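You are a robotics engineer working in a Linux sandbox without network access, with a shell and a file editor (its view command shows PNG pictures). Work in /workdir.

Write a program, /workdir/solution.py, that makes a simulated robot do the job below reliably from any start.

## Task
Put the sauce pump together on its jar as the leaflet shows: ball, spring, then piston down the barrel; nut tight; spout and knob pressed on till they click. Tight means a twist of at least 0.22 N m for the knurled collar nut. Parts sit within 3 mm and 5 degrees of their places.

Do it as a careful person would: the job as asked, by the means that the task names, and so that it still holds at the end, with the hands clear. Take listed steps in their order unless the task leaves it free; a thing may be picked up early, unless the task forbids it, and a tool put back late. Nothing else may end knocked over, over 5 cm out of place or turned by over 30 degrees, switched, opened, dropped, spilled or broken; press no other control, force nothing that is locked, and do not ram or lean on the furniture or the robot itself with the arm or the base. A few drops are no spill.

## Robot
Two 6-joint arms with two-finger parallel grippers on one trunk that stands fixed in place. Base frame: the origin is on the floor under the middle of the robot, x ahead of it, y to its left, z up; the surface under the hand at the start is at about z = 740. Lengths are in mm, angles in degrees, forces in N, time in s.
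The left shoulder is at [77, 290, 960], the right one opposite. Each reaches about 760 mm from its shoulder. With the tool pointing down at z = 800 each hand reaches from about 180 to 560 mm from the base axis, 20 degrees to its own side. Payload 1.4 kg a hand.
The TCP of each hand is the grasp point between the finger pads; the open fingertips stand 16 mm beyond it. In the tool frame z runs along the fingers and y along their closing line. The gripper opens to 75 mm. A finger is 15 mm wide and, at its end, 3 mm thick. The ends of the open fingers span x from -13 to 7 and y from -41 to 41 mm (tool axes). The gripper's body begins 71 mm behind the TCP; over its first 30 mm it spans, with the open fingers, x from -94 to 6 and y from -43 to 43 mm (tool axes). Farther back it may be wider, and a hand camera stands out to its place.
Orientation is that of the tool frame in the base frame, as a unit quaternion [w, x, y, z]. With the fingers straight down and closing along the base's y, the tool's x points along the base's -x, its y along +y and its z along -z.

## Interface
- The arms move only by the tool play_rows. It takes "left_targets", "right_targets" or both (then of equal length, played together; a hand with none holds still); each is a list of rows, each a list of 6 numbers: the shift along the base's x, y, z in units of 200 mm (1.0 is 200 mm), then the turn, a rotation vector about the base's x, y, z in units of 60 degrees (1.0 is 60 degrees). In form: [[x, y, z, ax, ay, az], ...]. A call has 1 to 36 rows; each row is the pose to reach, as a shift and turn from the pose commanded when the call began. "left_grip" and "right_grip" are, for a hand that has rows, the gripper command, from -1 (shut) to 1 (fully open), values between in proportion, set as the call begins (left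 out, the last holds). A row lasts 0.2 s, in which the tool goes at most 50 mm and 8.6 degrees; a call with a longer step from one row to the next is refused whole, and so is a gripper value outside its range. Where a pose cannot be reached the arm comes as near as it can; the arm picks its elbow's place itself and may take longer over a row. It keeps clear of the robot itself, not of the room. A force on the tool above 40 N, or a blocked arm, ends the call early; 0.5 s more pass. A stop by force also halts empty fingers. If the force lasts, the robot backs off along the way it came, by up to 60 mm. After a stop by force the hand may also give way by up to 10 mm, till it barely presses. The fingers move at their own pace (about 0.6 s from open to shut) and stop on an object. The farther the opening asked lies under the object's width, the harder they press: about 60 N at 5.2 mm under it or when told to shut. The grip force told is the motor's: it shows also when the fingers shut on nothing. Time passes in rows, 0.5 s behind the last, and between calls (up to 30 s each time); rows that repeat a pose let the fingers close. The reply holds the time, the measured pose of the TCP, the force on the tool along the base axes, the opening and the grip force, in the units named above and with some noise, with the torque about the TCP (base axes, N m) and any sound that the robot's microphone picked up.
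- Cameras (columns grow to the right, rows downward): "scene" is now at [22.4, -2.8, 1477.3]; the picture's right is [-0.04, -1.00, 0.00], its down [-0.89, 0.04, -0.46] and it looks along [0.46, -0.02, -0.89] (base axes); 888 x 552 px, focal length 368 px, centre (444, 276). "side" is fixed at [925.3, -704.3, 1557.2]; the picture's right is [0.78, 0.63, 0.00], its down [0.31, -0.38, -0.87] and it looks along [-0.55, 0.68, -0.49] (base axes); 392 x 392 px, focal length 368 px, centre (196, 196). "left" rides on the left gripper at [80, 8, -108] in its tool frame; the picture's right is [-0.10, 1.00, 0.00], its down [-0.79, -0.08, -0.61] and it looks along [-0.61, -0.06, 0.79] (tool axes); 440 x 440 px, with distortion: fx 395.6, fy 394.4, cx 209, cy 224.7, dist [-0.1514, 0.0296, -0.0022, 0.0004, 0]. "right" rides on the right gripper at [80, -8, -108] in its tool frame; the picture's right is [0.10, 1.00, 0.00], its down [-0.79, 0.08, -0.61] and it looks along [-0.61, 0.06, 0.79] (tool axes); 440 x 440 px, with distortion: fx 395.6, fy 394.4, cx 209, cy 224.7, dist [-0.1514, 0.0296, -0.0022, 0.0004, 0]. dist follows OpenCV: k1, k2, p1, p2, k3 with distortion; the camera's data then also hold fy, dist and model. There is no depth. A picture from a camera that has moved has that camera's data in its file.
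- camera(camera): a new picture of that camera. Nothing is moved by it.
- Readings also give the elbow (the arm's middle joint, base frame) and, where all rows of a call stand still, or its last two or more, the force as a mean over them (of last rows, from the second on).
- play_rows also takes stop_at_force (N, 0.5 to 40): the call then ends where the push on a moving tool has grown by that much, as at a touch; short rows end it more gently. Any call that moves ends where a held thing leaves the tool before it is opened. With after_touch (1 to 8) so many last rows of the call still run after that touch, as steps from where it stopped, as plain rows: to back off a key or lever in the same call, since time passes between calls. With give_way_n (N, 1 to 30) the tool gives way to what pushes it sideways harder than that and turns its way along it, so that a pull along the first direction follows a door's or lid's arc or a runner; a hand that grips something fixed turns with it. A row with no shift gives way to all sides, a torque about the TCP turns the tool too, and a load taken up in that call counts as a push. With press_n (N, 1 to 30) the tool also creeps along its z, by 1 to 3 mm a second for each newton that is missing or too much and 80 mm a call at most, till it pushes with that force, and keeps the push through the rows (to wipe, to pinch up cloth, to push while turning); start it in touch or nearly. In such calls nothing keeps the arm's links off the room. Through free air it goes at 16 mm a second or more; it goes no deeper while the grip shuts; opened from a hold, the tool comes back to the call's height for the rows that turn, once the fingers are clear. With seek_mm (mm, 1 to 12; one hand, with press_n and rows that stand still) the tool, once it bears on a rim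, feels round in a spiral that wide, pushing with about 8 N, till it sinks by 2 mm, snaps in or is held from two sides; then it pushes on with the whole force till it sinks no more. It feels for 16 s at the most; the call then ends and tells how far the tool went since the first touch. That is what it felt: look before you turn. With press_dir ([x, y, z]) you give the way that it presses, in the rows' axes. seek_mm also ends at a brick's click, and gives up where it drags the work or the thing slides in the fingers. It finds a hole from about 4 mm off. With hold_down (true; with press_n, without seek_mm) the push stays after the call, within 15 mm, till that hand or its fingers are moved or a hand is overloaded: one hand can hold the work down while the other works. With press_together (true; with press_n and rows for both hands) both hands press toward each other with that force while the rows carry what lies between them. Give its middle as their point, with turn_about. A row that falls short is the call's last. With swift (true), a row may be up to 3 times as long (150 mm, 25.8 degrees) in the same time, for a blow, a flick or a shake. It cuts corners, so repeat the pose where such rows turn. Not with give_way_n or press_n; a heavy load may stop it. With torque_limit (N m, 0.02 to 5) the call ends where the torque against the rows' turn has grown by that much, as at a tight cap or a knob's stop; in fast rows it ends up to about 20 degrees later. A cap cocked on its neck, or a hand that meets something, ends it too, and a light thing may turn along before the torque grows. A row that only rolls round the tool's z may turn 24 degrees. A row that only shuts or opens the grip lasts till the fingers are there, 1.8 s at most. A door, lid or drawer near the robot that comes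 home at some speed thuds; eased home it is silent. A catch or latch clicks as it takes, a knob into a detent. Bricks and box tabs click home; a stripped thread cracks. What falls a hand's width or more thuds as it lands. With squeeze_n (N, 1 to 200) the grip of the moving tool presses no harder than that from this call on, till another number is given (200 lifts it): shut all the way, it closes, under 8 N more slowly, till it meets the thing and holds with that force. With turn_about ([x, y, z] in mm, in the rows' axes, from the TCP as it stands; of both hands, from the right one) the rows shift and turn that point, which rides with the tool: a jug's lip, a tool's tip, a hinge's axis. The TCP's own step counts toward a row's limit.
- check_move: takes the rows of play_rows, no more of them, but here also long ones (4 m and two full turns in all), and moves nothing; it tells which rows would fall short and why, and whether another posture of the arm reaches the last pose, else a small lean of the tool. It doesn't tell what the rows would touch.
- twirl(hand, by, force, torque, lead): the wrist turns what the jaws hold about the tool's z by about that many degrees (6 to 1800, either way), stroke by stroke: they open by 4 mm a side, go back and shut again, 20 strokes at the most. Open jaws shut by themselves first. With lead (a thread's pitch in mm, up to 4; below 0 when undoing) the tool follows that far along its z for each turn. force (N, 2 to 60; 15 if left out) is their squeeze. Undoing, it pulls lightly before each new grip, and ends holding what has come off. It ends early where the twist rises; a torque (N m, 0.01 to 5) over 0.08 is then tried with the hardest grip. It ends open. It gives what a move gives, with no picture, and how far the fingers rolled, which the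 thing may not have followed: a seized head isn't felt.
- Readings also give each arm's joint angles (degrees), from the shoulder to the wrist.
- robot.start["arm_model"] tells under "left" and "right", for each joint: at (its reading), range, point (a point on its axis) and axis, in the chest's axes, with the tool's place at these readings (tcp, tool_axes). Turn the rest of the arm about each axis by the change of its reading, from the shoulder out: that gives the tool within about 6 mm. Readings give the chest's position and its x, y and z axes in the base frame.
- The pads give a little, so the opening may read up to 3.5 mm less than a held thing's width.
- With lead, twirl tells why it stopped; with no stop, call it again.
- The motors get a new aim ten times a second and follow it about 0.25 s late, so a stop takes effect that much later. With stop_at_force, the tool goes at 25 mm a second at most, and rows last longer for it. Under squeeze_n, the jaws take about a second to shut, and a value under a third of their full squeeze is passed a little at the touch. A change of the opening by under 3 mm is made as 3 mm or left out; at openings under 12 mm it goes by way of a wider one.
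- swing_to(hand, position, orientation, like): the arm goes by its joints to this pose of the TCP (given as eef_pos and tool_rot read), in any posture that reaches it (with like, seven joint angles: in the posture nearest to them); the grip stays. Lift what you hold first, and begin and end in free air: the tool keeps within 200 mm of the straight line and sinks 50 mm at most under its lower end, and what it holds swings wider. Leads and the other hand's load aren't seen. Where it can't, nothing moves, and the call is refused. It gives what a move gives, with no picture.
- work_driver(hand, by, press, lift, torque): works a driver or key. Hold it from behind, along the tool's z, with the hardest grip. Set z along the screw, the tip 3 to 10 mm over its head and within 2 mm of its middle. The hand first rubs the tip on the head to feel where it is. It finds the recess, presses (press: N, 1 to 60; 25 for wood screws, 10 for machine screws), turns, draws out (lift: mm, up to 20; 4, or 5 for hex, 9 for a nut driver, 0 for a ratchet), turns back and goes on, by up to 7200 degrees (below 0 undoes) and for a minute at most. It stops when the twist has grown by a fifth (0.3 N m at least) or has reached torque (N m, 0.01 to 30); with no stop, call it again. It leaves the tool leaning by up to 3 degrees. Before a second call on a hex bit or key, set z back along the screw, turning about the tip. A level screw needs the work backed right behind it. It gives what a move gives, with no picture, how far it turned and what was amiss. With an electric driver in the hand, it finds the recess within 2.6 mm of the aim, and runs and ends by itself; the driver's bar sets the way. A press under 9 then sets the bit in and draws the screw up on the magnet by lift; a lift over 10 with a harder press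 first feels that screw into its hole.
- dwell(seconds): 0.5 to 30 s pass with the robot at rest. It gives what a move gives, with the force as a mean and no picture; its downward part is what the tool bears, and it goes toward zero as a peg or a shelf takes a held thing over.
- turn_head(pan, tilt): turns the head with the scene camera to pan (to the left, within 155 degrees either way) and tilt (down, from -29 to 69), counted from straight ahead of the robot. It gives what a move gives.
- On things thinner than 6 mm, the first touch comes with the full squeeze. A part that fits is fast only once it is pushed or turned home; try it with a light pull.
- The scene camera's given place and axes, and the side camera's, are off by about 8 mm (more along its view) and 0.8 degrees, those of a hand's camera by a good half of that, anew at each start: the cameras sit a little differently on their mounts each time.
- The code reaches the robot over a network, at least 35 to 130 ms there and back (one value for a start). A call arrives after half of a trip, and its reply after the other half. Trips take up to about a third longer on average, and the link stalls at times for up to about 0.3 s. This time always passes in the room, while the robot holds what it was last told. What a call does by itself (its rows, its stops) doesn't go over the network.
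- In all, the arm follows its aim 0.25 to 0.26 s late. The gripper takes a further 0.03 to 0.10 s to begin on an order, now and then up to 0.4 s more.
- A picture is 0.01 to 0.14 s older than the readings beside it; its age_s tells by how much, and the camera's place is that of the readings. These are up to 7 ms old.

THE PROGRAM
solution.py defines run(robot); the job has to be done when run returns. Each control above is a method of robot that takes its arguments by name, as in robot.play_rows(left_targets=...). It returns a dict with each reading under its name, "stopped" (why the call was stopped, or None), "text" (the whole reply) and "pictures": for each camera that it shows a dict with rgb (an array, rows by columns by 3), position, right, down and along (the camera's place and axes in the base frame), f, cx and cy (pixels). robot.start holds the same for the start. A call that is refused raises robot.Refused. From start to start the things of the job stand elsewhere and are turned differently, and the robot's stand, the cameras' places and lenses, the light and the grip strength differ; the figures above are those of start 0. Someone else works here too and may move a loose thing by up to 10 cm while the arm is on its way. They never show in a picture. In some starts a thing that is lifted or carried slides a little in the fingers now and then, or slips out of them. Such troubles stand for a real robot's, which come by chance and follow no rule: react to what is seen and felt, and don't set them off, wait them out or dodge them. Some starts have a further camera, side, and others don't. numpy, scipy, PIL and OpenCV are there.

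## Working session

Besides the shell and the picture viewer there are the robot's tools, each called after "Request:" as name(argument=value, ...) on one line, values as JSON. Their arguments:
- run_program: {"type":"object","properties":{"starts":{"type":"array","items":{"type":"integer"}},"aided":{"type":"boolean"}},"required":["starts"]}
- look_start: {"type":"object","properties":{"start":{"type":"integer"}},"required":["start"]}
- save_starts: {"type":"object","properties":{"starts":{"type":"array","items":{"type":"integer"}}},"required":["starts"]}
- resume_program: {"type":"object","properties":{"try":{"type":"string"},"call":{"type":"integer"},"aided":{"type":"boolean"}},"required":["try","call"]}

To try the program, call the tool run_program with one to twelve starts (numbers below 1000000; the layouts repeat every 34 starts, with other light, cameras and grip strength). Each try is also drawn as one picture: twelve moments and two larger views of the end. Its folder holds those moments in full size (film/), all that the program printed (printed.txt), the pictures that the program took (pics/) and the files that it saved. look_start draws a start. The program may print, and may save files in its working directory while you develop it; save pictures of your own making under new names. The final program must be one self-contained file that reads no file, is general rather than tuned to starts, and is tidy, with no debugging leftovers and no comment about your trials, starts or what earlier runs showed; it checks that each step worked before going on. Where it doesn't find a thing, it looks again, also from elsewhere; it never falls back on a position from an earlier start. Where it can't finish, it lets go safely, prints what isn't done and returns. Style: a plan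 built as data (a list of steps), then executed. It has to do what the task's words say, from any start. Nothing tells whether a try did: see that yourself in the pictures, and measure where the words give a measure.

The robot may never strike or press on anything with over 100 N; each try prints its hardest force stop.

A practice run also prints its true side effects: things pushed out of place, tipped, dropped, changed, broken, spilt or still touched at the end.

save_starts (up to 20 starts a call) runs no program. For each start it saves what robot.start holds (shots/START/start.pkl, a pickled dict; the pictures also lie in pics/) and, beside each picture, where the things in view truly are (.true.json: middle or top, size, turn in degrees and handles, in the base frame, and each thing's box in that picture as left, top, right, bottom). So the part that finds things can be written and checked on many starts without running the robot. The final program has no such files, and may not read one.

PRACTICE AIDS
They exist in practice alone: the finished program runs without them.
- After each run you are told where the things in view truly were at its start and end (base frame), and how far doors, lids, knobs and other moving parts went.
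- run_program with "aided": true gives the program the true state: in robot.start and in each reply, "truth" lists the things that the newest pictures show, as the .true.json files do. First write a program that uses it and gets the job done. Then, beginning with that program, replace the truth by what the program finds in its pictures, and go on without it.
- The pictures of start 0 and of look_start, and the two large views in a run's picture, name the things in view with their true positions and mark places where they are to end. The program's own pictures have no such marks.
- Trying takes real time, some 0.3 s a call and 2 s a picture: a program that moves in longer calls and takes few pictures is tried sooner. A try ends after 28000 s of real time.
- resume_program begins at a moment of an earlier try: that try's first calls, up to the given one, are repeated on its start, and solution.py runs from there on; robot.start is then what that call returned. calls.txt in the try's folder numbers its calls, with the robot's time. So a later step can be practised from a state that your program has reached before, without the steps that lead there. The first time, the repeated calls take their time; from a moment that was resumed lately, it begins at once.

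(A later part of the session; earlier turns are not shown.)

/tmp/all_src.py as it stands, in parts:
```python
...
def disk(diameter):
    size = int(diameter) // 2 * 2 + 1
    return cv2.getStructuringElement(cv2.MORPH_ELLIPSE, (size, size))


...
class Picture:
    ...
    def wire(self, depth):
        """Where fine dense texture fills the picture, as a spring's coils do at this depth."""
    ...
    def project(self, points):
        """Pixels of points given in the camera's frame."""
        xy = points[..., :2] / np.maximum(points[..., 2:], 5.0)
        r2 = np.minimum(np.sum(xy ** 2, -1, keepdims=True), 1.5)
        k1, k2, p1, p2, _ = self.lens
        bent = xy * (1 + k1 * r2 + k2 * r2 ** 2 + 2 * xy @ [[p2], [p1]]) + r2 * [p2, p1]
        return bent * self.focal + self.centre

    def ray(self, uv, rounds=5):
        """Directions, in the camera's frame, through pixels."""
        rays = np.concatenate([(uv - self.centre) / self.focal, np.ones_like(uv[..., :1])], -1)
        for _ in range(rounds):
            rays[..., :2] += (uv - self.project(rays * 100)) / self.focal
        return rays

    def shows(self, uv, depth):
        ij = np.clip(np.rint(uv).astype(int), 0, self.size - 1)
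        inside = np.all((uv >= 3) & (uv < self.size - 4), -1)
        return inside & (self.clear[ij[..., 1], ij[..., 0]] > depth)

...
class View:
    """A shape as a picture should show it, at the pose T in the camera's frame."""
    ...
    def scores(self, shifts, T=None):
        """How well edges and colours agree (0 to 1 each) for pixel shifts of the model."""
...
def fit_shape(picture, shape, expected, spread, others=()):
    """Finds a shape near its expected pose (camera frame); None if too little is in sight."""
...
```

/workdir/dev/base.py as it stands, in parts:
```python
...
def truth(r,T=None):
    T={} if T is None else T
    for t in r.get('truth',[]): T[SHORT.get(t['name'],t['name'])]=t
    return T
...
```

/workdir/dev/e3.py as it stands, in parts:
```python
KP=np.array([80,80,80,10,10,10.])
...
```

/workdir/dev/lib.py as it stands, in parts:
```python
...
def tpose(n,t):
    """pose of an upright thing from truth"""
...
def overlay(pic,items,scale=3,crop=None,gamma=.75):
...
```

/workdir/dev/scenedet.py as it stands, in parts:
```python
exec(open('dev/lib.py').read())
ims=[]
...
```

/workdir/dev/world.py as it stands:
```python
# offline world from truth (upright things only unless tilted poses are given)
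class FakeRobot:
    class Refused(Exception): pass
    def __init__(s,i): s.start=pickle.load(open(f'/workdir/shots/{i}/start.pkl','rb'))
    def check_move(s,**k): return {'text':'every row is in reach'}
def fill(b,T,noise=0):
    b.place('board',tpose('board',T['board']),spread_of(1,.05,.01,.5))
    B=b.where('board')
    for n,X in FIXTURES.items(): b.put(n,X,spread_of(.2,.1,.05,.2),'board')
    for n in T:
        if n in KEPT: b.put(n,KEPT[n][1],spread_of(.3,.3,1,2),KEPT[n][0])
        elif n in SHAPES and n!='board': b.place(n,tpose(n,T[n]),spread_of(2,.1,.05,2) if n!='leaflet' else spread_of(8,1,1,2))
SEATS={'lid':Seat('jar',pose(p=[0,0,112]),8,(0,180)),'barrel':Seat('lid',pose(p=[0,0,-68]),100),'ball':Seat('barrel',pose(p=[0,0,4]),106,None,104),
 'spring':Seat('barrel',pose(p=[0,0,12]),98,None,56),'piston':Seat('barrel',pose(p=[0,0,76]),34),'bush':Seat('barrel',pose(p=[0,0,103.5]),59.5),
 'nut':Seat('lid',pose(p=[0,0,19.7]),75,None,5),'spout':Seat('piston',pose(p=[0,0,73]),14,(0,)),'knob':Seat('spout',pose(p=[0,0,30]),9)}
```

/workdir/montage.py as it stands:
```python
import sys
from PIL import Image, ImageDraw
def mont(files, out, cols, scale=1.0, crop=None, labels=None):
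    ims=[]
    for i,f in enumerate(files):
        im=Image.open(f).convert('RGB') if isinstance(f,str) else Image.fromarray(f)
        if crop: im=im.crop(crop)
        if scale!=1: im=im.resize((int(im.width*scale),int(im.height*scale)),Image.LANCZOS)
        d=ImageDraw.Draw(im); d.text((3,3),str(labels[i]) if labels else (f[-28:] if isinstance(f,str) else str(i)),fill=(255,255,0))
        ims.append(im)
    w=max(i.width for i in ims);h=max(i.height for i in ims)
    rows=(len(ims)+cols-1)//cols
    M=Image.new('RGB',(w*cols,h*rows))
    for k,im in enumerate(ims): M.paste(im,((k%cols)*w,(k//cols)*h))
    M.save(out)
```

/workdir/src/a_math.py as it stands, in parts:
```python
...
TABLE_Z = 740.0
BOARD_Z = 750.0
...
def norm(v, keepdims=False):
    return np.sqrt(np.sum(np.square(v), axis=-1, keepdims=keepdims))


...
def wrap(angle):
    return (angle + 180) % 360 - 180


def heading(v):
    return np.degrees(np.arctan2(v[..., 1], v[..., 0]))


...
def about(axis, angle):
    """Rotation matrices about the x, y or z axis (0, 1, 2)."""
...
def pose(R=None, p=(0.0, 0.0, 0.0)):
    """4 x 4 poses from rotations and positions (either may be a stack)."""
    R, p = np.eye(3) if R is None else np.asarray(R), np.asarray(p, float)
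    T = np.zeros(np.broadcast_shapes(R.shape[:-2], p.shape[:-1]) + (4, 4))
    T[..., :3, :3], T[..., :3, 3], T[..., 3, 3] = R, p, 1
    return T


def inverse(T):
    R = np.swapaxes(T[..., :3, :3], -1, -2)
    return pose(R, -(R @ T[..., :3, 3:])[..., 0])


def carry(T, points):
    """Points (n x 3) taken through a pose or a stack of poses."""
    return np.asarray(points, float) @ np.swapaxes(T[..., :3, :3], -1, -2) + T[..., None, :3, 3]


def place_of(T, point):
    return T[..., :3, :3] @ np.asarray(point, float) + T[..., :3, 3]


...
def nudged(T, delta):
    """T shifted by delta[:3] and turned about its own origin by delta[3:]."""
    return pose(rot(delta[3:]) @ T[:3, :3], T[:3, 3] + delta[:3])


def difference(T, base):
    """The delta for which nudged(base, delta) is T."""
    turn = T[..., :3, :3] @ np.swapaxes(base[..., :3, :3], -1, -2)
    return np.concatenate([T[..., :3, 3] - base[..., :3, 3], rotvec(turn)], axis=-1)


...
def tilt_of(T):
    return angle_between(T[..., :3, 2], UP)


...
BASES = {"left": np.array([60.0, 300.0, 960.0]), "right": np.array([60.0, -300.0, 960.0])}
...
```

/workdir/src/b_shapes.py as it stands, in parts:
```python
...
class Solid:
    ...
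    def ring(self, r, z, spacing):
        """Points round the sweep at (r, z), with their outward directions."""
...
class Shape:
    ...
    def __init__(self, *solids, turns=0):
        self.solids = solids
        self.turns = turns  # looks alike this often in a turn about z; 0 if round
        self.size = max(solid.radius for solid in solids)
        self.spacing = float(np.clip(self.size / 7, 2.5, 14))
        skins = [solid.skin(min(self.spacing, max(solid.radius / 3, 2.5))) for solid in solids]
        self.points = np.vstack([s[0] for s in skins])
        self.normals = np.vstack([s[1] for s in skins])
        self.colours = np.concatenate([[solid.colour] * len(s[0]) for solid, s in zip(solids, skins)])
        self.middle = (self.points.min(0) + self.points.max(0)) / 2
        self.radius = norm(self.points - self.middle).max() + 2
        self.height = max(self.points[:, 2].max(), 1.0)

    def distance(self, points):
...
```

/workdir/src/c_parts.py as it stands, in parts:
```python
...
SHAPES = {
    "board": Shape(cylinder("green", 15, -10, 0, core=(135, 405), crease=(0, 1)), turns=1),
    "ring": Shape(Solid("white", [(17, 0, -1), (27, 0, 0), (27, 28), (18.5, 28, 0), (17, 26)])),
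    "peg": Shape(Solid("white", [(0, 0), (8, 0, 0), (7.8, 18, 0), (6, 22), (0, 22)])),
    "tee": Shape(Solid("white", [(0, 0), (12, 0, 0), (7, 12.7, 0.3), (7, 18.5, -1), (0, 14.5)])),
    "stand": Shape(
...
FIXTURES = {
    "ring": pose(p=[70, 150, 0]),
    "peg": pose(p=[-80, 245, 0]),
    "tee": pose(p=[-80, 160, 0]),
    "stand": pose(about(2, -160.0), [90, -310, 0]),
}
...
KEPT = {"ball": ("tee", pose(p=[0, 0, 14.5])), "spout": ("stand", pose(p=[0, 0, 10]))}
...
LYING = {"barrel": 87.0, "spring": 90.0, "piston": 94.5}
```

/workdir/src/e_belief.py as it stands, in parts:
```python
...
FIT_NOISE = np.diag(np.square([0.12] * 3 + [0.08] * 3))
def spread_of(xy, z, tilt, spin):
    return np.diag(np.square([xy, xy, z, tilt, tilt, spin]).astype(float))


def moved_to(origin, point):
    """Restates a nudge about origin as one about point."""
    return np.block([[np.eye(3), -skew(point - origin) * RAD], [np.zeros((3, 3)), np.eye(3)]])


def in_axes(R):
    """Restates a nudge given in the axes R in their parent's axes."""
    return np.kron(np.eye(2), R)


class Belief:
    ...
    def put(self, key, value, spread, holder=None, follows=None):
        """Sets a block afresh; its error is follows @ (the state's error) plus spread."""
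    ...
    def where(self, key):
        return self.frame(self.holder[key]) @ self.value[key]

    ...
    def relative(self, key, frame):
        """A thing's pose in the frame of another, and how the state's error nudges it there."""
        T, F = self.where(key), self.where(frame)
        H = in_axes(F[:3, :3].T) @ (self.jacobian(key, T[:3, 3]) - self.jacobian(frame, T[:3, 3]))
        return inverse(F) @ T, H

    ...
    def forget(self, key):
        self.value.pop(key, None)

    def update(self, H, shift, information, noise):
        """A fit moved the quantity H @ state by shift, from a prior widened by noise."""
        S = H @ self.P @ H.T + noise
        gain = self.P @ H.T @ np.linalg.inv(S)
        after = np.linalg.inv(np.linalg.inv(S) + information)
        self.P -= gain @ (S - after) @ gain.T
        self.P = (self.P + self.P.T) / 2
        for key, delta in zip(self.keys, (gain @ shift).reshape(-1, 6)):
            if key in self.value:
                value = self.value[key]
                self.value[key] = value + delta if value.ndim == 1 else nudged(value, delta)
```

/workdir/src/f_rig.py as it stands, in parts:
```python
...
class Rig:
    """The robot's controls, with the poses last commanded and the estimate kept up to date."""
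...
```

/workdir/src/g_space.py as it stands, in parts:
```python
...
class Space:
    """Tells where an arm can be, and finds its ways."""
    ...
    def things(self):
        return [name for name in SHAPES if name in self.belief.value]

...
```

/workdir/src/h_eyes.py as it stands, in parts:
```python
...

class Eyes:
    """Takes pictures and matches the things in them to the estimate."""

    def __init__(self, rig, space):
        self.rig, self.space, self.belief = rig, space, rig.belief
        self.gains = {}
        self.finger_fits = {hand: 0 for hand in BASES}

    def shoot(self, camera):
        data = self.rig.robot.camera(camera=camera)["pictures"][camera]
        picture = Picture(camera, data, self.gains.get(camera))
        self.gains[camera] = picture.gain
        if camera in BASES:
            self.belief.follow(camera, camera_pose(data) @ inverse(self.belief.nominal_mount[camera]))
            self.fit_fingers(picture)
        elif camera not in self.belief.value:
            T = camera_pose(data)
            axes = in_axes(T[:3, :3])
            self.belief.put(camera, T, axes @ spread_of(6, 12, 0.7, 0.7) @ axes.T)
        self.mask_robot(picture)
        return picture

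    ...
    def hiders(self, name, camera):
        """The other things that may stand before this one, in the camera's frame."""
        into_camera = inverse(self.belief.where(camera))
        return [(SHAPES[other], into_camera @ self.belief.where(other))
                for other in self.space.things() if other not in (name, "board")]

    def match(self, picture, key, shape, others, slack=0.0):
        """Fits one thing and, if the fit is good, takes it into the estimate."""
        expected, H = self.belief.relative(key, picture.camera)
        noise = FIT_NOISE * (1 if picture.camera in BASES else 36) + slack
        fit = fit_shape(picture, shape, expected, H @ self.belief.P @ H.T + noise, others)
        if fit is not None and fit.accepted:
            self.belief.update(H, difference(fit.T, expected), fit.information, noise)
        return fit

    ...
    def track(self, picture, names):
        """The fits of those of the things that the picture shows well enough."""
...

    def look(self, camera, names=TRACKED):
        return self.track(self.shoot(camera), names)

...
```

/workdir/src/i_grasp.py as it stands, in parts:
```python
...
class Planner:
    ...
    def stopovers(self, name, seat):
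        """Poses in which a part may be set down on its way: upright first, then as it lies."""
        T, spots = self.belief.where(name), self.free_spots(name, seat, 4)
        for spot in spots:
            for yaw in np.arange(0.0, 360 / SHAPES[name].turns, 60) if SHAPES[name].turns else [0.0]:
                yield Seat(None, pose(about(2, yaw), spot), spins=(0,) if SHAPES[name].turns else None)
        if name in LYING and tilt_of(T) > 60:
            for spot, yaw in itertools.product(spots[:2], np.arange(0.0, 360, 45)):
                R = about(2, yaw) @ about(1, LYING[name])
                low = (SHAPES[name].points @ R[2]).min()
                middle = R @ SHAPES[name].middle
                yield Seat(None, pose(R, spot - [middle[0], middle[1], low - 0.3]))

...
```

```bash
cd /workdir; r=runs/019_start2; grep "pic" $r/log.txt | sed -n '10,22p' | cut -c1-170; python3 -c "
from montage import mont
import glob
f=lambda n:glob.glob('$r/o%03d*'%n)[0]
mont([f(n) for n in (10,11,17,18)],'v/a.png',4,0.7,(160,160,720,800))"
```

```text
[337] pic 10 right board 0.91/0.7/1 nut 0.82/0.9/1 ring 0.80/0.9/3 spout 0.79/0.5/11 tee 0.77/0.9/1 peg 0.86/0.9/1
[338] pic 11 left lid 0.83/0.9/2 board 0.90/0.6/2 nut 0.85/1.0/4 !spout 0.74/0.7/35 knob 0.83/0.2/2
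[347] pic 12 left knob 0.87/0.4/3
[349] pic 13 left knob 0.85/0.6/2
[357] pic 14 left knob 0.82/0.7/1
[366] pic 15 left board 0.89/0.7/0 nut 0.85/0.9/4 !spout 0.79/0.8/35 knob 0.74/0.7/0
[367] pic 16 right board 0.85/0.3/0 nut 0.81/0.9/2 !spout 0.69/0.9/33 knob 0.84/0.5/1 leaflet 0.91/0.9/2
[373] pic 17 left lid 0.85/0.8/1 board 0.89/0.7/1 nut 0.83/1.0/1 bush 0.73/0.8/5 !spout 0.83/0.8/38 knob 0.75/0.7/1
[374] pic 18 right board 0.84/0.2/0 nut 0.77/1.0/1 spout 0.65/0.8/24 knob 0.77/0.5/4 leaflet 0.92/0.9/2
[377] pic 19 left lid 0.87/0.8/1 board 0.89/0.7/1 nut 0.84/1.0/1 bush 0.70/0.8/3 !spout 0.82/0.8/30 knob 0.74/0.7/0
[378] pic 20 right board 0.84/0.2/0 nut 0.77/0.9/2 spout 0.66/0.8/4 knob 0.82/0.5/3 leaflet 0.93/0.9/2
[400] pic 21 left board 0.90/0.7/1 nut 0.83/1.0/5 bush 0.70/0.8/3 !spout 0.86/0.9/33 !knob 0.14/0.0/6
[401] pic 22 right board 0.84/0.2/0 nut 0.81/1.0/3 spout 0.70/0.9/10 knob 0.76/0.0/6 leaflet 0.92/0.9/1
```

View /workdir/v/a.png

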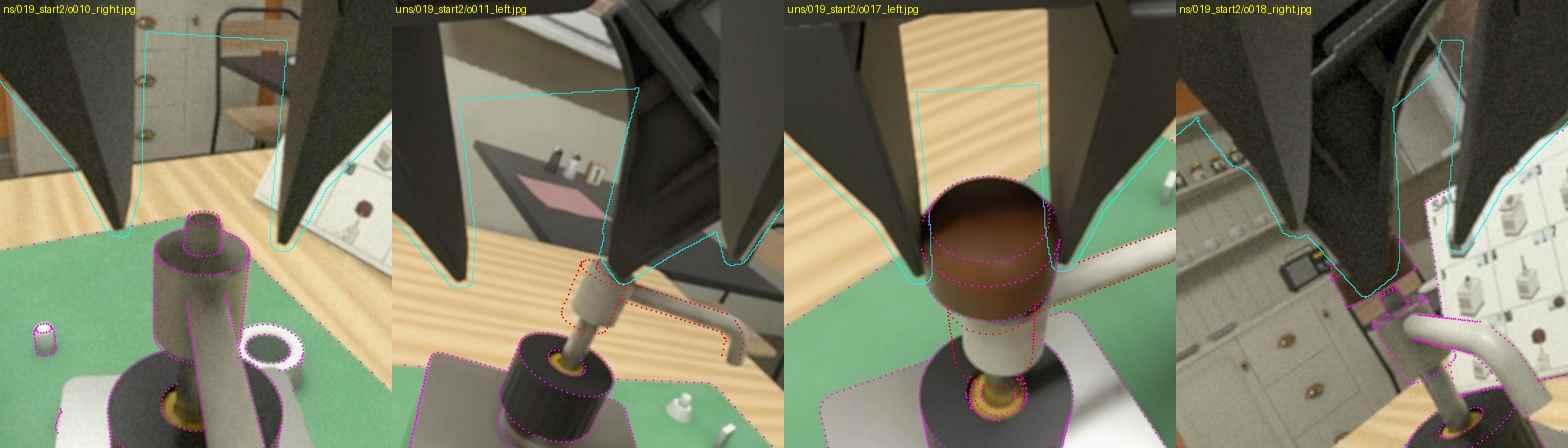

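```bash
cd /workdir
python3 - <<'E'
s=open('src/b_shapes.py').read()
s=s.replace('''        self.height = max(self.points[:, 2].max(), 1.0)
''','''        self.rims = [carry(s.at, np.vstack([s.ring(r, z, self.spacing)[0] for r, z in s.corners]))
                     for s in solids]

    def lowest(self, R):
        """The point that is lowest in the attitude R."""
        rims = np.vstack(self.rims)
        return rims[np.argmin(rims @ R[2])]
''')
open('src/b_shapes.py','w').write(s)
s=open('src/e_belief.py').read()
a=s.index("        for key, delta in zip(self.keys, (gain @ shift)")
s=s[:a]+'''        self._shift(gain @ shift)

    def insist(self, H, residual, sigma):
        """Takes in that H @ (the state's error) is residual, give or take sigma."""
        gain = self.P @ H.T @ np.linalg.inv(H @ self.P @ H.T + np.diag(np.square(sigma)))
        self.P -= gain @ H @ self.P
        self._shift(gain @ residual)

    def _shift(self, deltas):
        self.P = (self.P + self.P.T) / 2
        for key, delta in zip(self.keys, deltas.reshape(-1, 6)):
            if key in self.value:
                value = self.value[key]
                self.value[key] = value + delta if value.ndim == 1 else nudged(value, delta)


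'''
s=s.replace("        self.P = (self.P + self.P.T) / 2\n        self._shift(gain @ shift)","        self._shift(gain @ shift)")
open('src/e_belief.py','w').write(s)
s=open('src/i_grasp.py').read()
s=s.replace('''                low = (SHAPES[name].points @ R[2]).min()
''','''                low = SHAPES[name].lowest(R) @ R[2]
''')
open('src/i_grasp.py','w').write(s)
s=open('src/h_eyes.py').read()
s=s.replace('''    def shoot(self, camera):
        data = self.rig.robot.camera(camera=camera)["pictures"][camera]
''','''    def shoot(self, camera):
        data = self.rig.robot.camera(camera=camera)["pictures"][camera]
''')
s=s.replace('''        noise = FIT_NOISE * (1 if picture.camera in BASES else 36) + slack
''','''        noise = fit_noise(picture, shape, expected) + slack
''')
s=s.replace('''class Eyes:''','''def fit_noise(picture, shape, T):
    """What no fit can be sure of: most of all its distance, which follows from its size."""
    centre = place_of(T, shape.middle)
    along = np.r_[centre * 0.25 / min(shape.size, 80), 0, 0, 0]
    return FIT_NOISE * max(1, centre[2] / 200) ** 2 + np.outer(along, along)


class Eyes:''')
open('src/h_eyes.py','w').write(s)
E
cat > src/h_find.py <<'E'
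# ---------------------------------------------------------------- searching

@dataclass(frozen=True)
class Looks:
    """What tells a thing in a picture: a colour, where on it that is, and how it may have tipped."""
    colour: str
    mark: tuple
    size: float
    tilts: tuple = ()
    least_colour: float = 0.4


LOOKS = {
    "leaflet": Looks("white", (73, 0, 132), 200),
    "jar": Looks("steel", (0, 0, 70), 110, (), 0.3),
    "lid": Looks("steel", (0, 0, 12), 90, (165,)),
    "nut": Looks("black", (0, 0, 20), 45, (18, 90, 180)),
    "bush": Looks("yellow", (0, 0, 12), 32, (32, 132)),
    "barrel": Looks("white", (0, 0, 60), 40, (LYING["barrel"], 180), 0.25),
    "spout": Looks("white", (0, 0, 20), 22, (90,)),
    "knob": Looks("brown", (0, 0, 13), 28, (27, 90, 180), 0.1),
    "piston": Looks("blue", (0, 0, 8), 18, (LYING["piston"], 50, 72), 0.25),
    "spring": Looks("wire", (0, 0, 32), 24, (LYING["spring"],), 0.7),
    "ball": Looks("mirror", (0, 0, 7.5), 13),
}


def attitudes(name, tilts):
    """Orientations to try for a thing at these tilts."""
    turns = SHAPES[name].turns
    for tilt in tilts:
        period = 360 / turns if turns else 0 if tilt % 180 == 0 else 180 if name == "spring" else 360
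        for yaw in np.arange(0, period, 12 if SHAPES[name].size > 30 else 24) if period else [0.0]:
            for sense in (1, -1) if turns and tilt == 90 else (1,):
                yield about(2, yaw) @ about(0, sense * float(tilt))


class Finder:
    """Finds things that are not where they were believed to be, or not yet known."""

    def __init__(self, eyes):
        self.eyes, self.belief, self.space = eyes, eyes.belief, eyes.space

    def on_level(self, picture, uv, z):
        """Where the rays through pixels meet a level plane."""
        camera = self.belief.where(picture.camera)
        rays = picture.ray(np.asarray(uv, float)) @ camera[:3, :3].T
        return camera[:3, 3] + rays * ((z - camera[2, 3]) / np.minimum(rays[..., 2:], -0.05))

    def off_board(self, points):
        """How far points lie outside the board's outline; below 0 inside."""
        p = np.abs(carry(inverse(self.belief.where("board")), points)[..., :2])
        solid = SHAPES["board"].solids[0]
        return norm(np.maximum(p - solid.core, 0)) + np.minimum((p - solid.core).max(-1), 0) - solid.corners[1, 0]

    def find_board(self, picture):
        green = cv2.morphologyEx(np.uint8(picture.colours["green"] > 0.5), cv2.MORPH_OPEN, disk(3))
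        _, labels, stats, _ = cv2.connectedComponentsWithStats(cv2.dilate(green, disk(15)))
        if len(stats) < 2:
            return False
        v, u = np.nonzero(green * (labels == 1 + stats[1:, cv2.CC_STAT_AREA].argmax()))
        points = self.on_level(picture, np.c_[u, v], BOARD_Z)[:, :2].astype(np.float32)
        centre, sides, angle = cv2.minAreaRect(points)
        yaw = angle + 90 * (sides[0] > sides[1])
        best = (0, None)
        for turn in (0, 180):
            self.belief.put("board", pose(about(2, yaw + turn), [*centre, BOARD_Z]), spread_of(15, 0.1, 0.02, 2))
            for name, X in FIXTURES.items():
                self.belief.put(name, X, spread_of(0.2, 0.1, 0.05, 0.2), "board")
            whiteness = sum(View(picture, SHAPES[name], self.belief.relative(name, picture.camera)[0])
                            .scores(list(itertools.product(range(-6, 7, 2), repeat=2)))[1].max()
                            for name in ("ring", "peg", "tee"))
            best = max(best, (whiteness, self.belief.value["board"]), key=lambda option: option[0])
        self.belief.value["board"] = best[1]
        if self.eyes.sees(self.eyes.track(picture, ["board", "ring", "tee", "peg"]), "board"):
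            return True
        for name in ("board", *FIXTURES):
            self.belief.forget(name)
        return False

    def seeds(self, picture, name, near, count):
        """Pixels at which the thing's colour gathers and nothing known explains it."""
        looks, into_camera = LOOKS[name], inverse(self.belief.where(picture.camera))
        step = 2
        uv = np.stack(np.meshgrid(*[np.arange(0, n, step) for n in picture.size]), -1)
        ground = self.on_level(picture, uv, BOARD_Z + looks.mark[2] / 2)
        depths = carry(into_camera, ground)[..., 2]
        wanted = (self.off_board(ground) < (420 if name == "leaflet" else 260)) & (ground[..., 0] > 130)
        wanted &= picture.clear[::step, ::step] > depths
        if near is not None:
            wanted &= norm(ground[..., :2] - near[0][:2]) < near[1]
        if not wanted.any():
            return []
        depth = np.percentile(depths[wanted], 30)
        free = np.ones(picture.clear.shape, np.uint8)
        for other in self.space.things():
            if other not in (name, "board"):
                for rim in SHAPES[other].rims:
                    points = carry(into_camera @ self.belief.where(other), rim)
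                    if points[:, 2].min() > 20:
                        hull = cv2.convexHull(np.rint(picture.project(points)).astype(np.int32))
                        cv2.polylines(cv2.fillConvexPoly(free, hull, 0), [hull], True, 0, 3)
        c = picture.colours
        foreground = 1 - np.maximum(c["green"], c["wood"])
        own = picture.wire(depth)[0] if looks.colour == "wire" else c[looks.colour] + 0.15 * foreground
        width = looks.size * picture.focal[0] / depth / step
        strength = (own * free)[::step, ::step].astype(np.float32) * wanted
        peaks = cv2.GaussianBlur(strength, (0, 0), 0.35 * width) - 0.7 * cv2.GaussianBlur(strength, (0, 0), width)
        found = []
        while len(found) < count and peaks.max() > 0.03:
            v, u = np.unravel_index(peaks.argmax(), peaks.shape)
            found.append(np.array([u, v]) * step)
            cv2.circle(peaks, (int(u), int(v)), int(0.8 * width + 1), 0, -1)
        return found

    def resting(self, picture, name, R, uv):
        """The pose in which the thing, so turned, rests with its mark at the pixel."""
        mark, low = R @ LOOKS[name].mark, R @ SHAPES[name].lowest(R)
        for floor in (BOARD_Z, TABLE_Z):
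            T = pose(R, self.on_level(picture, uv, floor + mark[2] - low[2]) - mark)
            under = T[:3, 3] + (R @ SHAPES[name].middle if tilt_of(T) % 180 < 1 else low)
            if self.off_board(under[None])[0] < 0:
                break
        return T

    def candidates(self, picture, name, seeds, tilts):
        """Poses (base frame) that explain the picture near the seeds, the likeliest first."""
        shape, into_camera, found = SHAPES[name], inverse(self.belief.where(picture.camera)), []
        for uv, R in itertools.product(seeds, attitudes(name, tilts)):
            view = View(picture, shape, into_camera @ self.resting(picture, name, R, uv))
            if len(view.rows) < 10:
                continue
            reach = max(0.45 * LOOKS[name].size, 0.3 * shape.size) * picture.focal[0] / view.depth
            steps = np.unique(np.rint(np.linspace(-reach, reach, 17)))
            shifts = np.array(list(itertools.product(steps, steps)))
            edge, colour = view.scores(shifts)
            score = edge + 0.5 * colour
            found.append((score.max(), self.resting(picture, name, R, uv + shifts[score.argmax()])))
        return [T for _, T in sorted(found, key=lambda item: -item[0])]

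    def freedom(self, name, T):
        """How far from a first guess the thing may be."""
        level = tilt_of(T) % 180 < 1
        lever = moved_to(place_of(T, SHAPES[name].middle), T[:3, 3])
        slack = 3 + SHAPES[name].size / 25
        spread = spread_of(slack, 0.1, 0.05, 6) if level else spread_of(slack, 2, 8, 10)
        if not SHAPES[name].turns:
            keep = np.eye(6) - np.pad(0.95 * np.outer(T[:3, 2], T[:3, 2]), (3, 0))
            spread = keep @ spread @ keep.T
        return lever @ spread @ lever.T

    def best_fit(self, picture, name, poses):
        """(worth, fit, pose tried) for the best of the first few poses."""
        best, others = (0, None, None), self.eyes.hiders(name, picture.camera)
        into_camera = inverse(self.belief.where(picture.camera))
        axes = in_axes(into_camera[:3, :3])
        for T in poses[:5]:
            spread = axes @ self.freedom(name, T) @ axes.T + fit_noise(picture, SHAPES[name], into_camera @ T)
            fit = fit_shape(picture, SHAPES[name], into_camera @ T, spread, others)
            if fit and fit.share > 0.3 and fit.colour > LOOKS[name].least_colour:
                worth = fit.matched + 0.25 * fit.colour + 0.1 * min(fit.share, 0.8) - 0.002 * fit.surprise
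                best = max(best, (worth, fit, T), key=lambda option: option[0])
        return best

    def find(self, picture, name, near=None):
        """Searches a picture for a thing, if given near a (point, distance); tells whether it is there."""
        seeds = self.seeds(picture, name, near, 4)
        best = self.best_fit(picture, name, self.candidates(picture, name, seeds, [0]))
        if LOOKS[name].tilts and (best[1] is None or best[1].matched < 0.8):
            tipped = self.best_fit(picture, name, self.candidates(picture, name, seeds[:3], LOOKS[name].tilts))
            best = tipped if tipped[0] > best[0] + 0.03 else best
        _, fit, T = best
        note("find", name, len(seeds), fit and (round(fit.matched, 2), round(fit.colour, 2), round(fit.share, 2)))
        if fit is None or fit.matched < 0.66:
            return False
        found = self.belief.where(picture.camera) @ fit.T
        T = nudged(T, difference(found, T) * ([1, 1, 0, 0, 0, 1] if tilt_of(T) % 180 < 1 else 1))
        self.belief.put(name, T, self.freedom(name, T) + spread_of(8, 0, 0, 0))
        self.eyes.track(picture, [name])
        return True


E
python3 - <<'E'
s=open('/workdir/src/h_eyes.py').read()
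s=s.replace('''    def look(self, camera''','''    @staticmethod
    def sees(fits, name):
        return name in fits and fits[name].accepted

    def look(self, camera''')
open('/workdir/src/h_eyes.py','w').write(s)
E
cat > dev/findtest.py <<'E'
exec(open('dev/lib.py').read()); exec(open('dev/world.py').read())
LAST={}
def note(*a):
    if a[0]=='find': LAST[a[1]]=a[3]
class FR(FakeRobot):
    def camera(s,camera): return {'pictures':{camera:s.start['pictures'][camera]}}
for i in map(int,sys.argv[1:]):
    t0=time.time()
    rig=Rig(FR(i)); b=rig.belief; sp=Space(rig); ey=Eyes(rig,sp); fi=Finder(ey); T=truth(i); msg=[]
    pic=ey.shoot('scene')
    if not fi.find_board(pic): print(i,'NO BOARD'); continue
    if 'board' in T: d=difference(b.where('board'),tpose('board',T['board'])); off=d[:3]; msg.append('board %.0f %.0f %.1f'%(d[0],d[1],d[5]))
    else: off=np.zeros(3)
    for n,(f,X) in KEPT.items(): b.put(n,X,spread_of(.3,.3,1,2),f)
    for n in LOOKS:
        if n in KEPT: continue
        ok=fi.find(pic,n)
        if n not in T: msg.append(n+'?'+('found' if ok else '')); continue
        t=T[n]
        if not ok:
            uv=pic.project(carry(inverse(b.where('scene')),[t['centre']]))[0]
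            msg.append('%s MISSING%s(t%d) %s'%(n,'' if pic.shows(uv,600) else '-hid',t.get('tilt',0),LAST[n])); continue
        X=b.where(n); c=place_of(X,SHAPES[n].middle if n!='leaflet' else [95,0,133]); e=norm(c-t['centre']-off); dt=tilt_of(X)-t.get('tilt',0)
        dy=wrap((heading(X[:3,0])-heading(tpose(n,t)[:3,0]))*SHAPES[n].turns)/max(SHAPES[n].turns,1)
        if e>(9 if n!='leaflet' else 22) or abs(dt)>8 or abs(dy)>5: msg.append('%s BAD %.0fmm tilt %.0f/%d yaw %.0f %s'%(n,e,tilt_of(X),t.get('tilt',0),dy,LAST[n]))
    print(i,'%.0fs'%(time.time()-t0),' | '.join(msg),flush=True)
    cv2.imwrite('v/f%d.png'%i,overlay(pic,[(View(pic,SHAPES[n],b.relative(n,'scene')[0]),(255,0,255)) for n in sp.things()],2)[...,::-1])
E
(OMP_NUM_THREADS=1 python3 dev/findtest.py $(seq 0 16) > /tmp/o1 2>&1 &  OMP_NUM_THREADS=1 python3 dev/findtest.py $(seq 17 33) > /tmp/o2 2>&1; wait); cat /tmp/o1 /tmp/o2
```

```text
0 13s board 2 -2 0.2 | leaflet?found | jar MISSING(t0) (0.51, 0.5, 1.0) | lid MISSING-hid(t0) (0.62, 0.72, 1.0) | nut BAD 343mm tilt 90/0 yaw 0 (0.69, 0.99, 1.0) | piston BAD 288mm tilt 0/0 yaw 0 (0.87, 0.33, 1.0) | spring MISSING(t0) (0.6, 0.75, 1.0)
1 11s board 1 -7 -1.6 | leaflet?found | knob MISSING-hid(t0) None
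2 11s board -3 -3 -0.6 | knob MISSING(t0) None
3 15s board 11 6 0.4 | jar MISSING(t0) (0.36, 0.55, 0.63) | lid BAD 164mm tilt 156/0 yaw -64 (0.8, 0.87, 0.39) | bush MISSING(t0) None | barrel MISSING(t0) (0.56, 0.87, 0.52) | knob MISSING(t0) None
4 NO BOARD
5 17s board -1 -7 0.2 | leaflet?found | jar MISSING-hid(t0) (0.43, 0.74, 0.99) | bush BAD 11mm tilt 112/32 yaw 0 (0.68, 0.56, 0.87) | piston BAD 8mm tilt 67/49 yaw 0 (0.86, 0.64, 1.0) | spring BAD 27mm tilt 114/0 yaw 0 (0.71, 0.99, 1.0)
6 12s board 4 5 -0.3 | leaflet?found | jar BAD 278mm tilt 0/0 yaw -26 (0.76, 0.32, 0.66) | bush MISSING(t31) (0.63, 0.75, 0.99) | barrel MISSING(t0) (0.55, 0.76, 0.5) | knob BAD 9mm tilt 0/0 yaw 0 (0.88, 0.2, 1.0)
7 11s board -1 -1 -0.4 | leaflet?found | bush MISSING-hid(t0) None | knob BAD 15mm tilt 0/0 yaw 0 (0.86, 0.26, 0.76) | spring BAD 14mm tilt 103/90 yaw 0 (0.81, 0.99, 1.0)
8 13s board 9 4 -0.5 | leaflet? | jar MISSING-hid(t0) (0.59, 0.34, 0.47) | bush MISSING-hid(t31) None | barrel BAD 180mm tilt 90/0 yaw 0 (0.7, 0.85, 0.46) | piston BAD 235mm tilt 0/0 yaw 0 (0.86, 0.28, 1.0) | spring MISSING(t0) None
9 14s board -2 0 0.0 | leaflet? | lid BAD 315mm tilt 178/0 yaw -19 (0.81, 0.95, 0.86) | nut BAD 381mm tilt 91/0 yaw 0 (0.69, 0.93, 0.97) | barrel BAD 542mm tilt 91/0 yaw 0 (0.8, 0.93, 0.86) | knob BAD 9mm tilt 0/31 yaw 0 (0.84, 0.31, 1.0) | spring BAD 12mm tilt 86/90 yaw 0 (0.8, 0.99, 1.0)
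10 17s board 1 -2 -0.0 | leaflet? | jar MISSING(t0) (0.34, 0.69, 0.85) | lid BAD 323mm tilt 150/0 yaw 21 (0.78, 0.88, 0.55) | nut BAD 533mm tilt 105/0 yaw 0 (0.85, 0.62, 0.65) | bush MISSING-hid(t0) None | barrel BAD 237mm tilt 74/0 yaw 0 (0.76, 0.9, 0.84) | knob BAD 14mm tilt 0/0 yaw 0 (0.88, 0.13, 1.0) | piston BAD 13mm tilt 0/0 yaw 0 (0.86, 0.61, 1.0) | spring BAD 13mm tilt 0/0 yaw 0 (0.82, 0.99, 1.0)
11 16s board 3 6 -0.1 | leaflet?found | nut BAD 561mm tilt 80/0 yaw 0 (0.75, 0.99, 1.0) | bush BAD 9mm tilt 104/0 yaw 0 (0.82, 0.53, 0.31) | barrel BAD 119mm tilt 104/87 yaw 0 (0.78, 0.99, 1.0) | knob BAD 9mm tilt 0/31 yaw 0 (0.82, 0.31, 0.82) | spring BAD 510mm tilt 0/0 yaw 0 (0.78, 0.83, 1.0)
12 18s board -2 2 0.2 | leaflet?found | lid BAD 347mm tilt 143/0 yaw -83 (0.75, 0.76, 1.0) | nut BAD 604mm tilt 89/0 yaw 0 (0.66, 0.98, 0.93) | barrel BAD 310mm tilt 95/0 yaw 0 (0.78, 0.99, 1.0) | knob MISSING-hid(t0) (0.65, 0.31, 0.48) | piston BAD 364mm tilt 55/0 yaw 0 (0.8, 0.35, 1.0) | spring BAD 497mm tilt 110/0 yaw 0 (0.77, 0.99, 1.0)
13 18s board -2 0 -0.1 | leaflet? | lid MISSING-hid(t0) (0.52, 0.76, 0.51) | barrel MISSING-hid(t0) (0.39, 0.99, 1.0) | spring BAD 223mm tilt 120/0 yaw 0 (0.76, 0.87, 1.0)
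14 15s leaflet?found | jar MISSING(t0) (0.52, 0.81, 0.53) | lid MISSING(t0) (0.55, 0.92, 0.91) | nut BAD 281mm tilt 82/0 yaw 0 (0.72, 0.99, 1.0) | bush BAD 20mm tilt 156/33 yaw 0 (0.86, 0.99, 1.0) | barrel BAD 14mm tilt 0/0 yaw 0 (0.89, 0.72, 1.0) | knob BAD 348mm tilt 74/0 yaw 0 (0.72, 0.28, 1.0) | piston BAD 13mm tilt 0/0 yaw 0 (0.89, 0.51, 1.0) | spring BAD 12mm tilt 0/0 yaw 0 (0.9, 0.99, 1.0)
15 12s board 7 10 0.3 | leaflet?found | lid MISSING-hid(t0) (0.57, 0.41, 0.98) | piston BAD 384mm tilt 0/0 yaw 0 (0.75, 0.27, 0.84) | spring MISSING(t0) (0.64, 0.71, 1.0)
16 14s board -12 6 -0.4 | leaflet?found | jar MISSING(t0) (0.47, 0.63, 0.6) | barrel MISSING-hid(t0) (0.65, 0.75, 1.0) | knob BAD 6mm tilt 0/24 yaw 0 (0.84, 0.47, 1.0) | piston MISSING-hid(t95) (0.38, 0.3, 0.46) | spring MISSING-hid(t0) (0.58, 0.71, 0.64)
17 17s board 6 -1 -0.5 | leaflet?found | lid BAD 735mm tilt 156/0 yaw 66 (0.7, 0.52, 0.4) | nut BAD 649mm tilt 90/0 yaw 0 (0.66, 0.95, 1.0) | barrel BAD 211mm tilt 89/0 yaw 0 (0.68, 0.38, 0.49) | piston MISSING-hid(t0) (0.53, 0.26, 1.0) | spring BAD 520mm tilt 47/0 yaw 0 (0.8, 0.87, 1.0)
18 13s leaflet?found | jar MISSING(t0) (0.41, 0.86, 1.0) | lid MISSING(t0) (0.53, 0.9, 0.94) | bush BAD 10mm tilt 0/0 yaw 0 (0.88, 0.96, 1.0) | barrel BAD 10mm tilt 0/0 yaw 0 (0.86, 0.91, 1.0) | piston BAD 54mm tilt 40/95 yaw 0 (0.82, 0.73, 1.0) | spring BAD 31mm tilt 0/90 yaw 0 (0.85, 0.98, 1.0)
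19 16s board 0 -1 0.1 | leaflet?found | jar MISSING(t0) (0.24, 0.48, 0.67) | lid MISSING(t0) (0.46, 0.64, 1.0) | nut BAD 336mm tilt 77/0 yaw 0 (0.72, 0.95, 1.0) | bush MISSING-hid(t0) None | knob BAD 901mm tilt 55/0 yaw 0 (0.72, 0.29, 1.0)
20 15s board -0 14 -0.3 | leaflet?found | barrel BAD 18mm tilt 0/0 yaw 0 (0.79, 0.76, 0.93) | knob BAD 11mm tilt 0/25 yaw 0 (0.84, 0.46, 1.0) | piston BAD 376mm tilt 47/0 yaw 0 (0.88, 0.35, 0.85) | spring BAD 11mm tilt 0/0 yaw 0 (0.81, 0.84, 0.69)
21 13s board -10 -5 0.4 | jar MISSING(t0) (0.31, 0.51, 0.72) | lid MISSING-hid(t0) (0.51, 0.91, 1.0) | nut BAD 348mm tilt 91/0 yaw 0 (0.69, 0.9, 1.0) | barrel BAD 99mm tilt 112/0 yaw 0 (0.76, 0.92, 0.73)
22 19s board 0 -1 -0.5 | leaflet? | jar BAD 256mm tilt 0/0 yaw 79 (0.72, 0.34, 1.0) | lid BAD 287mm tilt 167/0 yaw 16 (0.78, 0.93, 0.57) | nut MISSING-hid(t0) (0.64, 0.98, 0.9) | barrel BAD 365mm tilt 99/87 yaw 0 (0.75, 0.98, 0.65) | knob BAD 11mm tilt 0/0 yaw 0 (0.83, 0.28, 1.0) | piston BAD 355mm tilt 104/0 yaw 0 (0.69, 0.39, 0.69) | spring BAD 369mm tilt 113/0 yaw 0 (0.81, 0.88, 0.76)
23 13s board 1 -2 -1.0 | leaflet? | jar MISSING(t0) (0.36, 0.31, 0.92) | lid MISSING-hid(t0) (0.64, 0.86, 0.65) | nut BAD 329mm tilt 91/0 yaw 0 (0.73, 0.97, 1.0) | spring BAD 418mm tilt 0/0 yaw 0 (0.86, 0.73, 1.0)
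24 14s board 6 -7 0.4 | leaflet?found | jar MISSING(t0) (0.58, 0.49, 0.34) | lid BAD 13mm tilt 0/0 yaw 0 (0.88, 0.75, 0.62) | nut BAD 10mm tilt 0/0 yaw 0 (0.9, 0.95, 0.99) | bush MISSING-hid(t0) None | barrel BAD 13mm tilt 0/0 yaw 0 (0.86, 0.65, 1.0) | knob BAD 10mm tilt 0/0 yaw 0 (0.83, 0.27, 1.0) | piston MISSING-hid(t0) (0.4, 0.33, 1.0) | spring MISSING-hid(t0) None
25 11s board -8 3 -0.7 | leaflet? | jar MISSING-hid(t0) (0.55, 0.57, 0.91)
26 14s board -4 -2 0.3 | leaflet? | lid MISSING-hid(t0) (0.56, 0.55, 0.7) | bush MISSING-hid(t0) None | barrel BAD 302mm tilt 127/87 yaw 0 (0.8, 0.99, 1.0) | knob MISSING(t0) None | spring MISSING-hid(t0) (0.65, 0.81, 0.64)
27 14s board -12 -0 0.0 | leaflet BAD 203mm tilt 0/0 yaw 99 (0.71, 0.81, 0.45) | barrel BAD 297mm tilt 111/0 yaw 0 (0.82, 0.94, 0.47) | knob BAD 8mm tilt 0/27 yaw 0 (0.82, 0.32, 0.68) | piston BAD 275mm tilt 34/0 yaw 0 (0.87, 0.28, 0.94)
28 14s board -7 -13 -0.2 | leaflet? | jar MISSING(t0) (0.35, 0.7, 0.79) | nut BAD 328mm tilt 90/0 yaw 0 (0.75, 0.95, 1.0) | barrel BAD 334mm tilt 101/0 yaw 0 (0.78, 0.99, 1.0) | knob MISSING(t0) None
29 12s board 6 -6 -1.0 | leaflet?found | jar BAD 387mm tilt 0/0 yaw -82 (0.72, 0.51, 0.49) | lid BAD 257mm tilt 164/0 yaw 25 (0.82, 0.85, 0.53) | barrel BAD 466mm tilt 81/0 yaw 0 (0.75, 0.93, 0.86)
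30 14s board 3 -7 -0.4 | leaflet?found | jar MISSING-hid(t0) (0.65, 0.63, 0.96) | lid BAD 408mm tilt 173/0 yaw -80 (0.83, 0.97, 0.91) | barrel BAD 422mm tilt 98/0 yaw 0 (0.74, 0.99, 0.84) | knob MISSING(t0) (0.54, 0.16, 1.0)
31 16s board -8 -0 0.8 | leaflet?found | jar MISSING(t0) (0.49, 0.31, 0.84) | lid BAD 248mm tilt 169/0 yaw -55 (0.83, 0.92, 0.58) | barrel BAD 514mm tilt 180/0 yaw 0 (0.68, 0.99, 1.0) | knob MISSING(t0) None | spring BAD 516mm tilt 122/0 yaw 0 (0.89, 0.96, 1.0)
32 15s board -3 6 0.4 | jar MISSING(t0) (0.36, 0.37, 1.0) | lid BAD 156mm tilt 166/0 yaw -38 (0.73, 0.79, 0.45) | bush BAD 4mm tilt 0/32 yaw 0 (0.85, 0.97, 1.0) | barrel BAD 167mm tilt 91/0 yaw 0 (0.81, 0.64, 0.43) | knob BAD 11mm tilt 0/23 yaw 0 (0.86, 0.4, 1.0)
33 17s board 1 3 0.0 | leaflet? | jar MISSING(t0) (0.31, 0.73, 0.94) | lid MISSING(t0) (0.65, 0.94, 0.86) | nut BAD 207mm tilt 89/0 yaw 0 (0.7, 0.89, 1.0) | barrel BAD 308mm tilt 108/0 yaw 0 (0.84, 0.93, 0.83) | spring BAD 386mm tilt 92/0 yaw 0 (0.66, 0.78, 1.0)
```

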